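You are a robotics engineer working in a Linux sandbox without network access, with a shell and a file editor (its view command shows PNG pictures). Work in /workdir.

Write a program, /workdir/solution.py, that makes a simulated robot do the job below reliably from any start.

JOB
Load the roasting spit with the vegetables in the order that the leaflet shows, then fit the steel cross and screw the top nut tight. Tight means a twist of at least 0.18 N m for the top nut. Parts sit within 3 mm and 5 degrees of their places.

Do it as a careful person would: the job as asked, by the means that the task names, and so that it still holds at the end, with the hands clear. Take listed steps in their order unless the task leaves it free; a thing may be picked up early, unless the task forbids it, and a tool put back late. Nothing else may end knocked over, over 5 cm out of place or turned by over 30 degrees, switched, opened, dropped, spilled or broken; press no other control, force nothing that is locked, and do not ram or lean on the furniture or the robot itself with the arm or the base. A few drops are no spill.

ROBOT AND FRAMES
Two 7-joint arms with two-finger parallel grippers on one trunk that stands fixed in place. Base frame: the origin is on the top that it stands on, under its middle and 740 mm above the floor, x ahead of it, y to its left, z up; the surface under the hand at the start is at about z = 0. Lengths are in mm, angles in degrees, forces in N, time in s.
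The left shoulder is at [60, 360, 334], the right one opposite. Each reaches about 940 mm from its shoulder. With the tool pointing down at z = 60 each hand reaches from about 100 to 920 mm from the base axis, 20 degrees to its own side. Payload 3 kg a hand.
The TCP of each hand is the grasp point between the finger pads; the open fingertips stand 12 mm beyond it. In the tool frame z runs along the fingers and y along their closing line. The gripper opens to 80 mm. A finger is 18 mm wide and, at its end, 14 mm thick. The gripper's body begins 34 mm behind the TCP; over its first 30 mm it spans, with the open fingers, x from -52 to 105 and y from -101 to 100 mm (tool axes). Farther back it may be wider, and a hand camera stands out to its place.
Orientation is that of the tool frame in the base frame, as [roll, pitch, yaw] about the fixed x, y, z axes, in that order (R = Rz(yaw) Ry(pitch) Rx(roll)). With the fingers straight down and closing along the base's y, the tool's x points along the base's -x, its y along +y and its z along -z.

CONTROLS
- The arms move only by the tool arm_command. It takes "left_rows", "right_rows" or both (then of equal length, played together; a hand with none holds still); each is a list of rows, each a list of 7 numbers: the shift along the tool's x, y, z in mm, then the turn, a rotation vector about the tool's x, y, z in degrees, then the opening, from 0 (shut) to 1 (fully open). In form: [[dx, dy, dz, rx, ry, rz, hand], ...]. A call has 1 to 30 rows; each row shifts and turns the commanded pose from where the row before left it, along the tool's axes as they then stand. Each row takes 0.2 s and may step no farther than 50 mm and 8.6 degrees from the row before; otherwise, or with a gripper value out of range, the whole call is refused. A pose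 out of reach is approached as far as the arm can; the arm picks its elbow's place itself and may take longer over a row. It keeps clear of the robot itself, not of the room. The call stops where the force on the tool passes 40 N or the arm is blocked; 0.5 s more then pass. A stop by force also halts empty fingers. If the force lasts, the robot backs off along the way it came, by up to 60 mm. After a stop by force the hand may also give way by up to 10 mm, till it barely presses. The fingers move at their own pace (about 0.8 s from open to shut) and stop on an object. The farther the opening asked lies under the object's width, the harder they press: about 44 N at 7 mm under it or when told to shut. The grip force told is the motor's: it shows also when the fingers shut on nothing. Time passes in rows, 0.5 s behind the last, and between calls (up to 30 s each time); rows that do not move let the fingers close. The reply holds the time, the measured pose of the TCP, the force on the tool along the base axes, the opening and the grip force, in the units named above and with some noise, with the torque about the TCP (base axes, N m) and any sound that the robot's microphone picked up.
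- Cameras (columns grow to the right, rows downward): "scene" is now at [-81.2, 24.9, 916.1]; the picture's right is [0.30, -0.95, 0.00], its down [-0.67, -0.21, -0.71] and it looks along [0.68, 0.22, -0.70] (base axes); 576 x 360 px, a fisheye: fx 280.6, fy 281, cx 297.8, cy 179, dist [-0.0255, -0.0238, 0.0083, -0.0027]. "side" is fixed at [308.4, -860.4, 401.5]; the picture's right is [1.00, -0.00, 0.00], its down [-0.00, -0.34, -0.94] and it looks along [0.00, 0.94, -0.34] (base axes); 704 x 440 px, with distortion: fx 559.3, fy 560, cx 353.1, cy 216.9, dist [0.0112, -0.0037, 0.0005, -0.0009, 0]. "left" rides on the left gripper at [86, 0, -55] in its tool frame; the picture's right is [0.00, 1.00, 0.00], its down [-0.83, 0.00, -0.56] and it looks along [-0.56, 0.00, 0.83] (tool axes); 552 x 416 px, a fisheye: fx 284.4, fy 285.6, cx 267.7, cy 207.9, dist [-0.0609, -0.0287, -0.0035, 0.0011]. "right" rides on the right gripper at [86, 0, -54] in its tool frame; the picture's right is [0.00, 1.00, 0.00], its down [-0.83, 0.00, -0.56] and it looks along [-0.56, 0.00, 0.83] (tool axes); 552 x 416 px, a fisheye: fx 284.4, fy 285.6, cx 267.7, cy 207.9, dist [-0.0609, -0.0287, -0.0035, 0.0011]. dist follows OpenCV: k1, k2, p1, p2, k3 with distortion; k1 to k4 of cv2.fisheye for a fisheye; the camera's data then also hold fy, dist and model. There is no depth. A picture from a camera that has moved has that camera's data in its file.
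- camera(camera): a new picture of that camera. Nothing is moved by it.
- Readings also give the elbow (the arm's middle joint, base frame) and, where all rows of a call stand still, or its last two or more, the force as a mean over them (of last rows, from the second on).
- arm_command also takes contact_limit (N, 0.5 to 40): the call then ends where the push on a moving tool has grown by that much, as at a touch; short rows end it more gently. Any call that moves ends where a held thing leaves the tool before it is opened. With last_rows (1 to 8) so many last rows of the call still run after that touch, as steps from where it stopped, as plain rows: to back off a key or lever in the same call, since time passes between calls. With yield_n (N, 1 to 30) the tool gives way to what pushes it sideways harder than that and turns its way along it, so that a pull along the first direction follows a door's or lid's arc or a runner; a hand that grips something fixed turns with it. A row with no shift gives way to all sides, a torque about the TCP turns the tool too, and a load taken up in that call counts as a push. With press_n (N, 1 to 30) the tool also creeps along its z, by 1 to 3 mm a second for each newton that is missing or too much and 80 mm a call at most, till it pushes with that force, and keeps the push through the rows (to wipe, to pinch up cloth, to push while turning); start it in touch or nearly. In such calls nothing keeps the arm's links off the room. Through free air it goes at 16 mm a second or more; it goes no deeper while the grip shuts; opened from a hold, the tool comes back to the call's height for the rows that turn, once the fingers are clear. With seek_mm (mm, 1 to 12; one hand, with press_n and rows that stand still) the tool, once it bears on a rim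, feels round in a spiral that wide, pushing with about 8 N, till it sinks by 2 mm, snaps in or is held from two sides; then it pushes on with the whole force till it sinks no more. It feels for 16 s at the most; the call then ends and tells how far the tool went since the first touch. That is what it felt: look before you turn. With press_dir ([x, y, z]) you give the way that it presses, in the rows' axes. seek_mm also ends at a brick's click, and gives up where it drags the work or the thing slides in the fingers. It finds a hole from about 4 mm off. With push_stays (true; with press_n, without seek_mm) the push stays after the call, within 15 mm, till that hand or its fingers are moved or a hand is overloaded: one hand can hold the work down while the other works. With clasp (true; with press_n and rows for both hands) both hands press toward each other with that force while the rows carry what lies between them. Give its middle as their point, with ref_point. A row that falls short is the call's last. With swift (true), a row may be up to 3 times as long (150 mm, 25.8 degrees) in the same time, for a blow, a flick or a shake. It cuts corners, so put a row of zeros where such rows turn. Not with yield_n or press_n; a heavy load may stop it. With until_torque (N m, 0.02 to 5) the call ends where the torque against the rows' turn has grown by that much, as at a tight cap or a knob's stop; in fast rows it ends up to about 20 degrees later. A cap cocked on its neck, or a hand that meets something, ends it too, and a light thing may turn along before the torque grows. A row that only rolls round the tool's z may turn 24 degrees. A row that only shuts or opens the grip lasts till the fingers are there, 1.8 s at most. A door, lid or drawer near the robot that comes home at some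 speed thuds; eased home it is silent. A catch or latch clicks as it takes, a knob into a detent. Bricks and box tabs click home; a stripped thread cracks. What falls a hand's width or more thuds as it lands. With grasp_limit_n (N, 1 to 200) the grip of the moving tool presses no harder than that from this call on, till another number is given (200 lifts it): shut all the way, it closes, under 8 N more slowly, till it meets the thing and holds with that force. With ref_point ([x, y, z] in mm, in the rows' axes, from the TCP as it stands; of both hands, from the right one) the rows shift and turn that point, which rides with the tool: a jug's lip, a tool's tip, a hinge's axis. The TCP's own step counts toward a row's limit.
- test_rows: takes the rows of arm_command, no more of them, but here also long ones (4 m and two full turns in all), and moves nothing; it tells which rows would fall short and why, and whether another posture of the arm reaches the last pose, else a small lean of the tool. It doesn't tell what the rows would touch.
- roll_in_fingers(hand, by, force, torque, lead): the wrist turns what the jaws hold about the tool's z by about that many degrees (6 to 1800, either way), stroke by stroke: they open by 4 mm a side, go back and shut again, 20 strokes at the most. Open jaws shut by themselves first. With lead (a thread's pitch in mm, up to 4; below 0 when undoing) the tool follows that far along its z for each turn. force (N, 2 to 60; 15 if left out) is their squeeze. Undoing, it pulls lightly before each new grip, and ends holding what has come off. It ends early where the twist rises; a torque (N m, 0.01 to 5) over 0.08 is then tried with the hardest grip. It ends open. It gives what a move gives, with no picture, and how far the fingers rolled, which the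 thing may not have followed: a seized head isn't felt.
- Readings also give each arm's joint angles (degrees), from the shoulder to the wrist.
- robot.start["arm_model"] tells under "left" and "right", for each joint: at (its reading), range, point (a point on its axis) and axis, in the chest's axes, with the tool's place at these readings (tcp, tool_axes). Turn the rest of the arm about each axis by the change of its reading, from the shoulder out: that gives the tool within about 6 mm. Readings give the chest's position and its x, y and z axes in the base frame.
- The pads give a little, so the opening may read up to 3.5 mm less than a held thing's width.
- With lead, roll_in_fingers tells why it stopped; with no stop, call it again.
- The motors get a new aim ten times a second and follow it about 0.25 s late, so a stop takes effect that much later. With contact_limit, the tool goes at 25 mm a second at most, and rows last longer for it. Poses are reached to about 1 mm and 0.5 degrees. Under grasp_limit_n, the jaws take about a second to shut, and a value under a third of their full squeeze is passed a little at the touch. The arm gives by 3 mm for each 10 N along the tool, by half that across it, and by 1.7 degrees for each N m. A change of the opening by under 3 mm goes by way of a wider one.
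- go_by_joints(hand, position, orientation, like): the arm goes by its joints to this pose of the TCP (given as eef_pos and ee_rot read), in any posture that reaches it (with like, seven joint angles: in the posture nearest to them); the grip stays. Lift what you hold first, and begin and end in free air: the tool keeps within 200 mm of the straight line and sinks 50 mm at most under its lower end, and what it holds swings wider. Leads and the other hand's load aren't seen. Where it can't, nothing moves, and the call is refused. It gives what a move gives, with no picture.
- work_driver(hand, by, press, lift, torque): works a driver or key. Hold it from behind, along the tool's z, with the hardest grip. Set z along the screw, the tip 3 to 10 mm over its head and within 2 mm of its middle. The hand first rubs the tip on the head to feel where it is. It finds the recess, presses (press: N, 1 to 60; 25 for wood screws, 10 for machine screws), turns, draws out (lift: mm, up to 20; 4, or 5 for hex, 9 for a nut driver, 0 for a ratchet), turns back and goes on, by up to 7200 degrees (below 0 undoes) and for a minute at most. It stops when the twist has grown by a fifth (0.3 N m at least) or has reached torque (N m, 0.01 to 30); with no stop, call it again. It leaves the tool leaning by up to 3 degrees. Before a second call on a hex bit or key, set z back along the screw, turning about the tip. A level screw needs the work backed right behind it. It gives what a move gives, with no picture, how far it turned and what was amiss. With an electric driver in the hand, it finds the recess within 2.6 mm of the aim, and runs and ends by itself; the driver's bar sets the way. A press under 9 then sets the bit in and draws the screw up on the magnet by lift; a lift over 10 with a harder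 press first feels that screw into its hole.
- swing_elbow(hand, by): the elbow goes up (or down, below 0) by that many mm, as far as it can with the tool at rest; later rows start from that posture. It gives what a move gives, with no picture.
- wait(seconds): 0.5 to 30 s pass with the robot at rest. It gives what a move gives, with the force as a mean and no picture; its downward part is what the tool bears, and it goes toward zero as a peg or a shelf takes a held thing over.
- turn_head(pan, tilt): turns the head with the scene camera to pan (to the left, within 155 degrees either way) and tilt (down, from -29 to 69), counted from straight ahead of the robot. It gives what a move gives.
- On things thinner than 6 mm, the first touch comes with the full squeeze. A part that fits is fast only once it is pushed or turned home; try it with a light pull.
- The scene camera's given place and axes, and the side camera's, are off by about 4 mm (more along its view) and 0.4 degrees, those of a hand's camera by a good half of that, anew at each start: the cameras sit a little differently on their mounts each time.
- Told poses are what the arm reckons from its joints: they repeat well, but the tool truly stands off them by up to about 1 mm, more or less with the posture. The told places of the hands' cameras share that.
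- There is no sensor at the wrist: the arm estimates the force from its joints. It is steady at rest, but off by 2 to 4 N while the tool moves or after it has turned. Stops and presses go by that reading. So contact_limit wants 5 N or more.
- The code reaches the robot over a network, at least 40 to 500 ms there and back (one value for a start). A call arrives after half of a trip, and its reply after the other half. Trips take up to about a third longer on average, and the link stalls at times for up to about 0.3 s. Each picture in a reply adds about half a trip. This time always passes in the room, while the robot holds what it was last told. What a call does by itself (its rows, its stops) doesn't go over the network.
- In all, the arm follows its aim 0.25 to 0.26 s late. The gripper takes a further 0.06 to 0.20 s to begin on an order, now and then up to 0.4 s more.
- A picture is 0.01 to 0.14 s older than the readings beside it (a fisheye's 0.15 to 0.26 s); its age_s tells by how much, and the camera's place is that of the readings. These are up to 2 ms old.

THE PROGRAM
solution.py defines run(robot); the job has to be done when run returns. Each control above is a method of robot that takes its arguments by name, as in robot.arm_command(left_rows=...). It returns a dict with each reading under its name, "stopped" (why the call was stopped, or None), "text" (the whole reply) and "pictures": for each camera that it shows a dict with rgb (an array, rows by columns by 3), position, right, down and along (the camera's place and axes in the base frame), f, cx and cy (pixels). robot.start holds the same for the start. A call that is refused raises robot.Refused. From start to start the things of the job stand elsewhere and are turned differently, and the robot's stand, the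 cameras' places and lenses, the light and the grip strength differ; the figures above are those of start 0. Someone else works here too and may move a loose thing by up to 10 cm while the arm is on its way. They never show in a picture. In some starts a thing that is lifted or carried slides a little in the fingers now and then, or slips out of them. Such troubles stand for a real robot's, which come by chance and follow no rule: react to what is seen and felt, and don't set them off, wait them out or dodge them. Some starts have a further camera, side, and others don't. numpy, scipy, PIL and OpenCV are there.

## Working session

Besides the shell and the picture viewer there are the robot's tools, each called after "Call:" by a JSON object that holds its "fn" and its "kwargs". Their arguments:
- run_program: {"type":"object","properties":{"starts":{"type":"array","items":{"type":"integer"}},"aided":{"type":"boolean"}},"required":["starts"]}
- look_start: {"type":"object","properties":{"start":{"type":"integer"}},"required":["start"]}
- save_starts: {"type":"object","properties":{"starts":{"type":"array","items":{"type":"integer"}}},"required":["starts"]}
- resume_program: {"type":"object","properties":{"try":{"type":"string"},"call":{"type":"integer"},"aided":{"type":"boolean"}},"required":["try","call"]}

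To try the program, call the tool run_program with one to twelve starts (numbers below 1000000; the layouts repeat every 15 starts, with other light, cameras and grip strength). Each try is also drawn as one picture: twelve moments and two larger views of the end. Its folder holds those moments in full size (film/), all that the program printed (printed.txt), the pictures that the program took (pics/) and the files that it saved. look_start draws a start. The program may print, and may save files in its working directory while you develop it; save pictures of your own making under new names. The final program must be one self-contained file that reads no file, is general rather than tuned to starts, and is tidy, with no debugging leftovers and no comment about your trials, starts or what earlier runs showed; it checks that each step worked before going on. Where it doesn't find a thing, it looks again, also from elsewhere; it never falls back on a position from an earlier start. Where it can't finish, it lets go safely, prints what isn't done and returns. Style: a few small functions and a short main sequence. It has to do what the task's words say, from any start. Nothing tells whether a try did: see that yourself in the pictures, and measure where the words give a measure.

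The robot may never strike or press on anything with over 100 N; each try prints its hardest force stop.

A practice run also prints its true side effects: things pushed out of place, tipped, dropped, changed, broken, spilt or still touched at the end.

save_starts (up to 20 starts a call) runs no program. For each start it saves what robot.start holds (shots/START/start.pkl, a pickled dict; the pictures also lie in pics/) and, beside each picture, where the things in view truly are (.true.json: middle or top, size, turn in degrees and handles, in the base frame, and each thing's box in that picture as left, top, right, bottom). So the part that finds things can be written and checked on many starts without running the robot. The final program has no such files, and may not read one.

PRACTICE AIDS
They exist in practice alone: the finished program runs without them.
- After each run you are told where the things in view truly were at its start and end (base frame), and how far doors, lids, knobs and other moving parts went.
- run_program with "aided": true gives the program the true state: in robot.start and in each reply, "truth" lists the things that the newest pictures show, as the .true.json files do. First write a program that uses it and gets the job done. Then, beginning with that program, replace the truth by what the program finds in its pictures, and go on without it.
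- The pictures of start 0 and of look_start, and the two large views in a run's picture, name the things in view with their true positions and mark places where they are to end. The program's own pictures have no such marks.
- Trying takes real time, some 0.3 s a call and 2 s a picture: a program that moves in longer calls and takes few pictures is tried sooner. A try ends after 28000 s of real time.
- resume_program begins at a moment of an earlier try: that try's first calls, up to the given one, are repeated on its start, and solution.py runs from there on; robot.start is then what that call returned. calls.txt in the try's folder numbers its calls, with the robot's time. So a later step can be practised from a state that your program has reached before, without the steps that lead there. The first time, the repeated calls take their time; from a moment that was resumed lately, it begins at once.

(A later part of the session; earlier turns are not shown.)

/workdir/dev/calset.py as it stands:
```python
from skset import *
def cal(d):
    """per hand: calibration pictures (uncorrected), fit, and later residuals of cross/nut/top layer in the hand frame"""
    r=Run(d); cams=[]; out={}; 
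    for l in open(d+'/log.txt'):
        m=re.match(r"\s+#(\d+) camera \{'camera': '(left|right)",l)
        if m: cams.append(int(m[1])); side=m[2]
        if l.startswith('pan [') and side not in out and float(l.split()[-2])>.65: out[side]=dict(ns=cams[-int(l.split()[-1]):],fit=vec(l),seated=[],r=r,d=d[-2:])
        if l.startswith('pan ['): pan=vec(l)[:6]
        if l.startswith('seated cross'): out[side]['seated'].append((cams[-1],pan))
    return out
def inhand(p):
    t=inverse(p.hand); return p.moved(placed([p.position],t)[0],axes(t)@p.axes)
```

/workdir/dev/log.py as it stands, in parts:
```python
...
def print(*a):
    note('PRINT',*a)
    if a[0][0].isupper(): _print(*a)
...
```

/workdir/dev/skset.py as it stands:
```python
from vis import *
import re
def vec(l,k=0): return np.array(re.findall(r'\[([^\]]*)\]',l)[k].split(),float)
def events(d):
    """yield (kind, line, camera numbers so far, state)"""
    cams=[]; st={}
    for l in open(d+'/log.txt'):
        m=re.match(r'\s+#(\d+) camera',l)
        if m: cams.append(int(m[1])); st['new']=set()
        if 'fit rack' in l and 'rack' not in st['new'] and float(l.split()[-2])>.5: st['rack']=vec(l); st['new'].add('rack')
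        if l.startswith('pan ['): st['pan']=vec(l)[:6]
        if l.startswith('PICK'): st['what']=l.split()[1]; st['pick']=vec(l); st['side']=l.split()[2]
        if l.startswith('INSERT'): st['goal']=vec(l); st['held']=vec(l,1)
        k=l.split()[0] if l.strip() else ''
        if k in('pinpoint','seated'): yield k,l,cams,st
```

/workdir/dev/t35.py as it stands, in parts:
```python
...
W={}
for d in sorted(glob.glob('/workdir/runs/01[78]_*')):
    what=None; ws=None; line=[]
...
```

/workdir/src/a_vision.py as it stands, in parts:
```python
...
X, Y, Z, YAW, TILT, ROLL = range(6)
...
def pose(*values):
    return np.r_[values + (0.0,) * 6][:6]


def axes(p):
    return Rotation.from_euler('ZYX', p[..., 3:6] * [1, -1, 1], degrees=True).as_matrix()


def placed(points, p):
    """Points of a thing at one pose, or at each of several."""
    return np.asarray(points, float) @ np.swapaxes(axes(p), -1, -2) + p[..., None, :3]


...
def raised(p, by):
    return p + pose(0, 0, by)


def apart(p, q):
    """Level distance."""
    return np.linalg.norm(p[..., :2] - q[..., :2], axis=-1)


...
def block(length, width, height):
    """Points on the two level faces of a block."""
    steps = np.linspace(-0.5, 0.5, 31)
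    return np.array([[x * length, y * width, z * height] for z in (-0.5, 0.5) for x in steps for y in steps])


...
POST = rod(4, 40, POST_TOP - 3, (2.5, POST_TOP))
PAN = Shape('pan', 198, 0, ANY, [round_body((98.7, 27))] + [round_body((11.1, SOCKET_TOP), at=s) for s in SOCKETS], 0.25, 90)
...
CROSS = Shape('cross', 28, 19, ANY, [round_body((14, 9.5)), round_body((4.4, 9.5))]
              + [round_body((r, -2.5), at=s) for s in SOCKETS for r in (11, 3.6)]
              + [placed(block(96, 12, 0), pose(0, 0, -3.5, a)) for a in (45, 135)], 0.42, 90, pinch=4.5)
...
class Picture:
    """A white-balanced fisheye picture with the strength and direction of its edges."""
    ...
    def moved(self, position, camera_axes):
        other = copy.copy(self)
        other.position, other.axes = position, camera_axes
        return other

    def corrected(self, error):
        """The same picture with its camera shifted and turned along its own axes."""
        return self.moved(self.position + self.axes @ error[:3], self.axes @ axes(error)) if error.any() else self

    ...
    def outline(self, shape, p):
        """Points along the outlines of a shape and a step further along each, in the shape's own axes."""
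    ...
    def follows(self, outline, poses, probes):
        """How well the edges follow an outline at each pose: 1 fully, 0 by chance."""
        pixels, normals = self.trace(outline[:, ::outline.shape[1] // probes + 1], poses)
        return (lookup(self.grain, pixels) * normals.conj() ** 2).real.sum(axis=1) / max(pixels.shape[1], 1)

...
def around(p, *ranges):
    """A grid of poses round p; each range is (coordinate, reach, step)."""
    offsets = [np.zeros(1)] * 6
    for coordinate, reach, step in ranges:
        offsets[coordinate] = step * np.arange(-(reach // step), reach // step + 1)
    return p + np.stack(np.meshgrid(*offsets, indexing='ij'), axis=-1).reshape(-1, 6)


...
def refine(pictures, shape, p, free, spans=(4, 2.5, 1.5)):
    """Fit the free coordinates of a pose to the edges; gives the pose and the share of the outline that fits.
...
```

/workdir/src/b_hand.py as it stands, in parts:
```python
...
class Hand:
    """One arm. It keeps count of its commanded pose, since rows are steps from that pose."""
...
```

View /workdir/v/a.png

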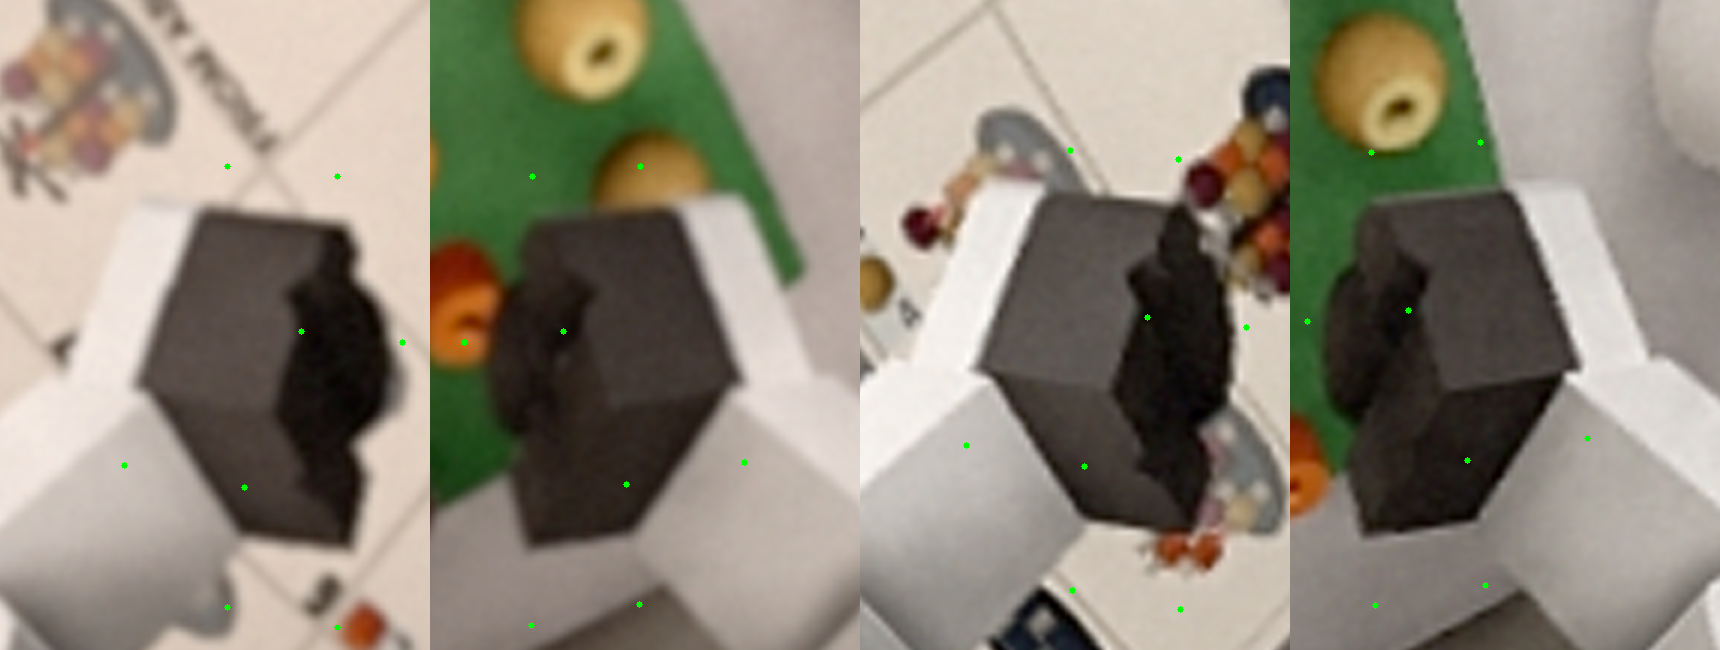

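```bash
cd /workdir/dev; cat > t37.py <<'E'
from calset import *
from scipy.optimize import minimize
C=[c for d in sorted(glob.glob('/workdir/runs/01[78]_*')) for c in cal(d).values() if len(c['ns'])==4]
P=[inhand(c['r'].pic(c['ns'][1])).corrected(c['fit'][6:]) for c in C]
def pads(v): return replace(PAN,pieces=[placed(block(v[0],v[1],v[2]),pose(v[3],s*v[4],v[5])) for s in(1,-1)])
v=np.array([17.4,9,15,0,44.5,0.])
for it in range(3):
    v=minimize(lambda v:-np.mean([p.follows(p.outline(pads(v),pose()),around(pose(),(X,.1,.1),(Y,.1,.1)),200).mean() for p in P]),v,method='Nelder-Mead',options=dict(initial_simplex=v+np.r_[np.zeros((1,6)),np.eye(6)],maxfev=150)).x
    F=[refine([p],pads(v),np.r_[pose(),pose()],(6,7,8),(6,4,2.5,1.5)) for p in P]; E=np.array([np.r_[f[6:9],q] for f,q in F]); print(v,E.mean(0),E.std(0))
    P=[p.corrected(pose(*(e-E.mean(0))[:3])) for p,e in zip(P,E)]
E
OMP_NUM_THREADS=1 python t37.py
```

```text
[17.33  9.72 14.72  1.47 45.18 -2.03] [-0.06  0.38  0.34  0.76] [0.23 0.61 0.35 0.04]
[17.05  9.82 14.8   1.57 45.23 -1.99] [-0.06  0.55  0.25  0.75] [0.01 0.03 0.05 0.04]
[17.06  9.83 14.84  1.71 45.31 -2.09] [-0.06  0.54  0.25  0.75] [0.01 0.01 0.02 0.04]
```

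```bash
cd /workdir/dev; cat > t38.py <<'E'
from calset import *
PADS=replace(PAN,pieces=[placed(block(17,9.8,14.8),pose(float(sys.argv[1]),y,float(sys.argv[2]))) for y in(45.3,-45.3)])
rows=[];D=[]
for d in sorted(glob.glob('/workdir/runs/01[78]_*')):
  for side,c in cal(d).items():
    r=c['r']; P=[r.pic(n) for n in c['ns']]; spit=replace(PAN,pieces=PAN.pieces+[POST]); old=c['fit']; fit=np.r_[old[:6]+pose(2,-2),pose()]
    for span in (12,8,5,3,2,1.5,1.5):
        f,qp=refine([inhand(P[-1])],PADS,np.r_[pose(),fit[6:]],(6,7,8),[span]); fit[6:]=f[6:]
        fit,q=refine(P,spit,fit,(X,Y,YAW,9,10,11),[span])
    D.append(np.r_[fit-old,q,qp,fit[9:]][[0,1,6,7,8,9,10,11,12,13,14,15,16]])
    for n,pan in c['seated'][-1:]:
        p=r.pic(n); raw=Picture(p.data); raw=raw.moved(placed([Hand.CAMERA],p.hand)[0],raw.axes); row=[]
        if apart(pan,old)>5: continue
        for f in old,fit:
            seat=raised(f[:6],156.5); s,_=refine([raw.corrected(f[6:])],CROSS,seat,(X,Y,YAW),(8,6,4,2.5,1.5)); row+=list(((s-seat)[:3]@axes(pose(0,0,0,p.hand[YAW])))[:2])
        rows.append(row); print(c['d'],side[0],len(P),np.array(row).round(1),end=';')
print(); print(np.mean(rows,0),np.std(rows,0)); print(np.mean(D,0)); print(np.std(D,0)); print(np.min(D,0)); print(np.max(D,0))
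E
OMP_NUM_THREADS=1 python t38.py 1.2 -2.4
```

```text
30 l 4 [-0.8 -0.1 -0.4 -0.1];31 l 4 [0.7 0.2 0.7 0. ];32 l 4 [-0.1 -0.1 -0.7 -0.4];33 l 4 [ 1.2 -0.4  0.3 -0.6];34 l 4 [-0.3 -0.  -0.3 -0.1];36 l 4 [-0.9 -0.2 -1.2 -0.3];37 r 4 [-0.9  0.5 -0.4  0.3];38 r 3 [-1.3  0.4  0.6  0.2];39 r 4 [ 0.2 -0.9  0.2 -0.6];40 l 4 [0.9 0.7 0.2 0.4];41 l 4 [1.3 0.3 0.7 0. ];42 l 4 [ 0.  -0.7 -0.1 -0.5];43 l 4 [ 0.8  0.1  0.3 -0.3];44 l 4 [ 0.1  0.9 -0.1  0.4];45 l 4 [0.6 0.  0.3 0.1];48 l 4 [-0.3  0.3 -0.6  0. ];52 r 4 [0.  0.2 0.4 0.1];53 r 3 [-3.8  0.  -1.3  0. ];54 r 4 [ 0.9 -0.   0.2  0. ];58 l 4 [ 0.5 -0.1  0.5 -0.1];59 l 4 [-0.1  0.  -0.1 -0. ];
[-0.06  0.05 -0.04 -0.06] [1.1  0.39 0.56 0.28]
[ 0.   -0.01 -0.18  0.07  0.28 -0.05 -0.04  0.01  0.82  0.73  0.   -0.14 -0.15]
[0.1  0.09 0.45 0.96 0.34 0.12 0.12 0.17 0.03 0.04 0.2  0.19 0.16]
[-0.44 -0.47 -0.95 -1.28 -0.42 -0.55 -0.27 -0.23  0.73  0.64 -0.42 -0.59 -0.46]
[0.13 0.08 1.05 2.85 1.23 0.12 0.24 0.45 0.86 0.83 0.73 0.21 0.34]
```

```bash
cd /workdir && cat mk.sh && wc -l src/* && cat src/a_vision.py
```

```text
#!/bin/sh
cd /workdir; cat src/a_vision.py src/b_hand.py src/c_table.py src/d_job.py $* dev/log.py > solution.py; python -m py_compile solution.py
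  331 src/a_vision.py
  306 src/b_hand.py
  203 src/c_table.py
  272 src/d_job.py
 1112 total
"""Load the roasting spit as its leaflet shows, fit the steel cross and tighten the top nut.

A pose is [x, y, z, yaw, tilt, roll] in mm and degrees: of a thing's middle, or of a hand's TCP.
A hand with all angles at 0 points down, its camera looking along +x; a tilt below 0 brings the camera on top.
"""
import contextlib
import copy
import itertools
from dataclasses import dataclass, replace

import cv2
import numpy as np
from scipy.optimize import linear_sum_assignment
from scipy.spatial import KDTree
from scipy.spatial.transform import Rotation

X, Y, Z, YAW, TILT, ROLL = range(6)
SAFE = 225  # a TCP at this height clears everything on the table
PLAY = 18   # the fingers open this much wider than a thing


# ---------------------------------------------------------------- geometry and shapes

def pose(*values):
    return np.r_[values + (0.0,) * 6][:6]


def axes(p):
    return Rotation.from_euler('ZYX', p[..., 3:6] * [1, -1, 1], degrees=True).as_matrix()


def placed(points, p):
    """Points of a thing at one pose, or at each of several."""
    return np.asarray(points, float) @ np.swapaxes(axes(p), -1, -2) + p[..., None, :3]


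def pose_of(position, matrix):
    yaw, tilt, roll = np.arctan2(matrix[[1, 2, 2], [0, 0, 1]], [matrix[0, 0], np.hypot(*matrix[:2, 0]), matrix[2, 2]])
    return np.r_[position, np.degrees([yaw, tilt, roll])]


def joined(frame, p):
    """A pose given in a frame, as seen from outside that frame."""
    return pose_of(placed([p[:3]], frame)[0], axes(frame) @ axes(p))


def inverse(p):
    return pose_of(-p[:3] @ axes(p), axes(p).T)


def raised(p, by):
    return p + pose(0, 0, by)


def apart(p, q):
    """Level distance."""
    return np.linalg.norm(p[..., :2] - q[..., :2], axis=-1)


def tipped(p):
    return axes(p)[2, 2] < 0.95


def polar(radius, angle):
    return radius * np.array([np.cos(np.radians(angle)), np.sin(np.radians(angle))])


def round_body(*profile, at=(0, 0)):
    """Points of a body of revolution whose profile is given as (radius, z) pairs."""
    return np.array([[*(at + polar(r, a)), z] for r, z in profile for a in range(0, 360, 6)])


def rod(radius, bottom, top, *ends, at=(0, 0)):
    return round_body(*[(radius, z) for z in np.linspace(bottom, top, 8)], *ends, at=at)


def block(length, width, height):
    """Points on the two level faces of a block."""
    steps = np.linspace(-0.5, 0.5, 31)
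    return np.array([[x * length, y * width, z * height] for z in (-0.5, 0.5) for x in steps for y in steps])


@dataclass(eq=False)
class Shape:
    name: str
    width: float        # where the fingers take it
    height: float
    colour: tuple       # lowest and highest hue, saturation and brightness
    pieces: list        # convex clouds of points whose outlines show as edges
    least: float        # the share of the outline that must show
    period: float = 0   # the turn after which it looks the same again; 0 if round
    pinch: float = 0    # how far above its middle the fingers take it

    @property
    def radius(self):
        return apart(np.concatenate(self.pieces), pose()).max()


def vegetable(name, width, flat, height, colour):
    profile = [(np.sqrt(width ** 2 - (width ** 2 - flat ** 2) * t * t) / 2, t * height / 2) for t in np.linspace(-1, 1, 13)]
    return Shape(name, width, height, colour, [round_body(*profile), round_body(profile[-1]), round_body((4.8, height / 2))], 0.45)


DARK = (-90, 0, 0), (270, 1, 0.45)
BLACK = (-90, 0, 0), (270, 0.4, 0.45)
ANY = (-90, 0, 0), (270, 1, 9)
SOCKETS = [polar(58, a) for a in (45, 135, 225, 315)]   # far left, near left, near right, far right
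PAN_FLOOR, SOCKET_TOP, SKEWER_TOP, POST_TOP = 12, 38.2, 162, 176
POST = rod(4, 40, POST_TOP - 3, (2.5, POST_TOP))
PAN = Shape('pan', 198, 0, ANY, [round_body((98.7, 27))] + [round_body((11.1, SOCKET_TOP), at=s) for s in SOCKETS], 0.25, 90)
LEAFLET = Shape('leaflet', 428, 0, ANY, [block(302, 428, 0)], 0.4)
EASEL = replace(LEAFLET, pieces=[block(334, 460, 20)])      # the leaflet with a margin round it
BOARD = Shape('board', 222, 8, ((85, 0.25, 0.05), (145, 1, 9)), [block(296, 222, 8)], 0.35, 180)
RACK = Shape('rack', 60, 34, ((20, 0.45, 0.1), (40, 1, 9)), [block(219.5, 59.7, 34)], 0.5, 180)
SLEEVE = Shape('sleeve', 18, 135, DARK, [rod(9, -67.5, 67.5)], 0.55, pinch=55.5)
SKEWER = Shape('skewer', 6, 150, ANY, [rod(3, -71, 71, (1, -75), (1, 75))], 0.25, pinch=55)
POTATO = vegetable('potato', 40, 25.2, 38, ((30, 0.3, 0.1), (65, 1, 9)))
CARROT = vegetable('carrot', 31.6, 31.4, 28, ((5, 0.45, 0.1), (36, 1, 9)))
ONION = vegetable('onion', 40, 23.4, 34, ((-60, 0.18, 0.05), (3, 1, 9)))
CROSS = Shape('cross', 28, 19, ANY, [round_body((14, 9.5)), round_body((4.4, 9.5))]
              + [round_body((r, -2.5), at=s) for s in SOCKETS for r in (11, 3.6)]
              + [placed(block(96, 12, 0), pose(0, 0, -3.5, a)) for a in (45, 135)], 0.42, 90, pinch=4.5)
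NUT = Shape('nut', 33, 22, BLACK, [round_body((10, -11), (16.5, -5), (16.5, 11))], 0.7, pinch=4)
RODS, VEGETABLES = (SLEEVE, SKEWER), (POTATO, CARROT, ONION)


def fallen_rod(shape, p):
    return shape in RODS and tipped(p)


# ---------------------------------------------------------------- seeing

class Picture:
    """A white-balanced fisheye picture with the strength and direction of its edges."""

    def __init__(self, data):
        self.position = np.array(data['position'], float)
        self.axes = Rotation.from_matrix(np.transpose([data['right'], data['down'], data['along']])).as_matrix()
        self.focal, self.centre = np.array([data['f'], data['fy']]), np.array([data['cx'], data['cy']])
        self.lens = [*data['dist'][::-1], 1]
        rgb = cv2.GaussianBlur(np.float32(data['rgb']), (0, 0), 0.8)
        grey = rgb.min(axis=2)
        self.rgb = rgb = rgb / np.median(rgb[grey >= np.percentile(grey, 85)], axis=0)
        self.hsv = cv2.cvtColor(rgb + 0.03, cv2.COLOR_RGB2HSV)
        self.hsv[..., 0] = (self.hsv[..., 0] + 90) % 360 - 90
        down, right = np.gradient(rgb, axis=(0, 1))
        edges = ((right + 1j * down) ** 2).sum(axis=2)
        self.edges, self.noise = np.dstack([edges.real, edges.imag]), 10 * np.median(abs(edges))
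        grain = sum(e / (abs(e) + self.noise) for e in (edges, cv2.GaussianBlur(self.edges, (0, 0), 1) @ [1, 1j])) / 2
        self.grain = np.pad(grain[1:-1, 1:-1], 1)

    def moved(self, position, camera_axes):
        other = copy.copy(self)
        other.position, other.axes = position, camera_axes
        return other

    def corrected(self, error):
        """The same picture with its camera shifted and turned along its own axes."""
        return self.moved(self.position + self.axes @ error[:3], self.axes @ axes(error)) if error.any() else self

    def project(self, points):
        """Pixels of points, as complex numbers: column + 1j * row."""
        x, y, z = np.moveaxis(np.float32((points - self.position) @ self.axes), -1, 0)
        off_axis = np.hypot(x, y) + 1e-6
        angle = np.minimum(np.arctan2(off_axis, z), 1.3)
        scale = angle * np.polyval(self.lens, angle ** 2) / off_axis
        return x * scale * self.focal[0] + self.centre[0] + 1j * (y * scale * self.focal[1] + self.centre[1])

    def shows(self, points):
        """Whether the points lie in the part of a hand camera's picture that the fingers leave clear."""
        pixels = self.project(points)
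        off_centre = (pixels - complex(*self.centre)) / self.focal[0]
        return np.all((pixels.imag > 0) & (off_centre.imag < 0.26) & (abs(off_centre) < 0.85))

    def facing(self, shape, p):
        """The pieces of a shape that show, and how much they tell: a vegetable shows one cut face at most."""
        if shape not in VEGETABLES:
            return shape.pieces, 1
        eye = (self.position - p[:3]) @ axes(p)
        if abs(eye[Z]) - shape.height / 2 < 0.25 * np.linalg.norm(eye):
            return shape.pieces[:1], 0.8
        return [piece * np.sign(eye[Z]) for piece in shape.pieces], 1

    def outline(self, shape, p):
        """Points along the outlines of a shape and a step further along each, in the shape's own axes."""
        points, further = [], []
        for piece in self.facing(shape, p)[0]:
            pixels = self.project(placed(piece, p))
            hull = cv2.convexHull(np.float32(np.c_[pixels.real, pixels.imag]), returnPoints=False).ravel()
            hull = np.r_[hull, hull[0]]
            run = np.r_[0, np.cumsum(abs(np.diff(pixels[hull])))]
            stations = np.linspace(0, run[-1], int(4 * run[-1] ** 0.5) + 1, endpoint=False)
            for out, step in (points, 0), (further, 0.3):
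                out.append(np.transpose([np.interp(stations + step, run, c) for c in piece[hull].T]))
        return np.array([np.concatenate(points), np.concatenate(further)])

    def trace(self, outline, p):
        """Pixels and normals of an outline."""
        pixels, further = (self.project(placed(points, p)) for points in outline)
        return pixels, 1j * np.exp(1j * np.angle(further - pixels))

    def follows(self, outline, poses, probes):
        """How well the edges follow an outline at each pose: 1 fully, 0 by chance."""
        pixels, normals = self.trace(outline[:, ::outline.shape[1] // probes + 1], poses)
        return (lookup(self.grain, pixels) * normals.conj() ** 2).real.sum(axis=1) / max(pixels.shape[1], 1)

    def match(self, shape, poses, probes=120):
        """How well the shape shows at each pose."""
        cells = np.rint((poses - np.median(poses, axis=0)) / [150, 150, 150, 30, 30, 30]) @ 40.0 ** np.arange(6)
        scores = np.zeros(len(poses))
        for cell in cells == np.unique(cells)[:, None]:
            usual = poses[cell].mean(axis=0)
            scores[cell] = self.follows(self.outline(shape, usual), poses[cell], probes) * self.facing(shape, usual)[1]
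        return scores

    def without(self, clouds, screens):
        """The same picture without the outlines of some clouds of points, and blank where the screens show."""
        shape = replace(PAN, pieces=clouds)
        pixels, normals = self.trace(self.outline(shape, pose()), pose())
        rows, columns = np.indices(self.grain.shape)
        distance, nearest = KDTree(np.c_[pixels.real, pixels.imag]).query(np.dstack([columns, rows]))
        keep = np.uint8((distance > 5) | (abs(np.angle(self.grain / normals[nearest] ** 2)) > 0.8))
        for screen in map(self.project, screens):
            cv2.fillConvexPoly(keep, cv2.convexHull(np.int32(np.c_[screen.real, screen.imag])), 0)
        other = copy.copy(self)
        other.grain = self.grain * keep
        return other

    def nearest_edges(self, pixels, normals, span):
        """The strongest edge within span pixels along each normal, and its weight."""
        steps = np.arange(-span, span + 0.05, 0.1)
        probes = pixels[:, None] + normals[:, None] * steps
        edges = cv2.remap(self.edges, np.float32(probes.real), np.float32(probes.imag), cv2.INTER_CUBIC)
        strength = np.maximum((edges @ [1, 1j] * normals[:, None].conj() ** 2).real, 0)
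        best, peak = steps[strength.argmax(axis=1)], strength.max(axis=1)
        return pixels + normals * best, peak / (peak + self.noise) * (abs(best) < span - 0.05)

    def coloured(self, shape, points):
        """The share of the shape's colour round each point."""
        return lookup(cv2.blur(cv2.inRange(self.hsv, *shape.colour) / 255, (7, 7)), self.project(points))

    def filled(self, shape, p):
        """Whether the shape's colour fills most of its outline."""
        inner = np.multiply.outer([0.4, 0.6, 0.8], self.outline(shape, p)[0])
        return self.coloured(shape, placed(inner, p)).mean() > 0.5


def lookup(image, pixels):
    rows, columns = image.shape[:2]
    return image[np.clip(np.rint(pixels.imag), 0, rows - 1).astype(int), np.clip(np.rint(pixels.real), 0, columns - 1).astype(int)]


def around(p, *ranges):
    """A grid of poses round p; each range is (coordinate, reach, step)."""
    offsets = [np.zeros(1)] * 6
    for coordinate, reach, step in ranges:
        offsets[coordinate] = step * np.arange(-(reach // step), reach // step + 1)
    return p + np.stack(np.meshgrid(*offsets, indexing='ij'), axis=-1).reshape(-1, 6)


def alongside(p, *ranges):
    """Like around, but the shifts turn with the yaw of each pose."""
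    poses = around(pose(0, 0, *p[2:]), *ranges)
    spots = complex(*p[:2]) + poses[:, :2] @ [1, 1j] * np.exp(1j * np.radians(poses[:, YAW]))
    return np.c_[spots.real, spots.imag, poses[:, 2:]]


def refine(pictures, shape, p, free, spans=(4, 2.5, 1.5)):
    """Fit the free coordinates of a pose to the edges; gives the pose and the share of the outline that fits.

    Six more coordinates behind the pose stand for an error in the camera's mount."""
    select = np.eye(len(p))[list(free)]
    for span in spans:
        seen = []
        for picture in pictures:
            outline = picture.outline(shape, p)
            pixels, normals = picture.corrected(p[6:]).trace(outline, p)
            seen.append((picture, outline[0], normals, *picture.nearest_edges(pixels, normals, span)))
        weights = np.concatenate([s[-1] for s in seen])
        distances = np.concatenate([np.linalg.norm(placed(s[1], p) - s[0].position, axis=1) for s in seen])

        def misfit(change):
            trial = p + change @ select
            return np.concatenate([((picture.corrected(trial[6:]).project(placed(points, trial)) - edges) / normals).real
                                   for picture, points, normals, edges, _ in seen])

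        change = robust_fit(misfit, weights, len(select))
        quality = np.mean(weights * (abs(misfit(change)) < np.maximum(1, 200 / distances)))
        p = p + change @ select
    return p, quality * np.mean([picture.facing(shape, p)[1] for picture in pictures])


def robust_fit(misfit, weights, size):
    """The small change that brings most of the misfits to zero."""
    start, change = misfit(np.zeros(size)), np.zeros(size)
    slopes = np.transpose([(misfit(step) - start) / 0.1 for step in 0.1 * np.eye(size)])
    for scale in np.geomspace(3, 0.4, 12):
        trust = weights / (1 + ((start + slopes @ change) / scale) ** 2)
        change = -np.linalg.solve(slopes.T * trust @ slopes + 0.1 * np.eye(size), slopes.T * trust @ start)
    return change


def fits(pictures, shape, poses, free, most=1):
    """Refine those of the poses at which the shape shows best; gives pairs of pose and quality."""
    def match(some, probes=120):
        return np.mean([picture.match(shape, some, probes) for picture in pictures], axis=0)

    if len(poses) > 30000:
        poses = poses[np.argsort(match(poses, 16))[-10000:]]
    scores, found = match(poses) if len(poses) else [0], []
    while np.max(scores) > 0.15 and len(found) < most + 3:
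        best = poses[scores.argmax()]
        p, quality = refine(pictures, shape, best, free)
        note(*(['R',shape.name,len(pictures),best,round(scores.max(),2)] if fallen_rod(shape, best) else ['      fit', shape.name, len(pictures), p, round(quality, 2), pictures[0].filled(shape, p)] if quality > 0.3 else []))
        found.append((best, scores.max()) if fallen_rod(shape, best) else (p, quality))
        scores[apart(poses, best) < (50 if fallen_rod(shape, best) else 10 + shape.width / 2)] = 0
    return found


def find(pictures, shape, *guesses, most=1):
    """The poses at which the shape shows well enough, the best first.

    Each guess is some poses and their free coordinates; the likeliest guess comes first."""
    ranked = [(0.06 * rank - quality, *p) for rank, guess in enumerate(guesses) for p, quality in fits(pictures, shape, *guess, most)
              if quality > (0.24 + 0.2 / len(pictures) if fallen_rod(shape, p) else shape.least)
              and any(picture.filled(shape, p) for picture in pictures)]
    found = []
    for p in np.reshape(sorted(ranked), (-1, 7))[:, 1:]:
        if all(apart(p, other) > 25 for other in found):
            found.append(p)
    return found[:most]
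```

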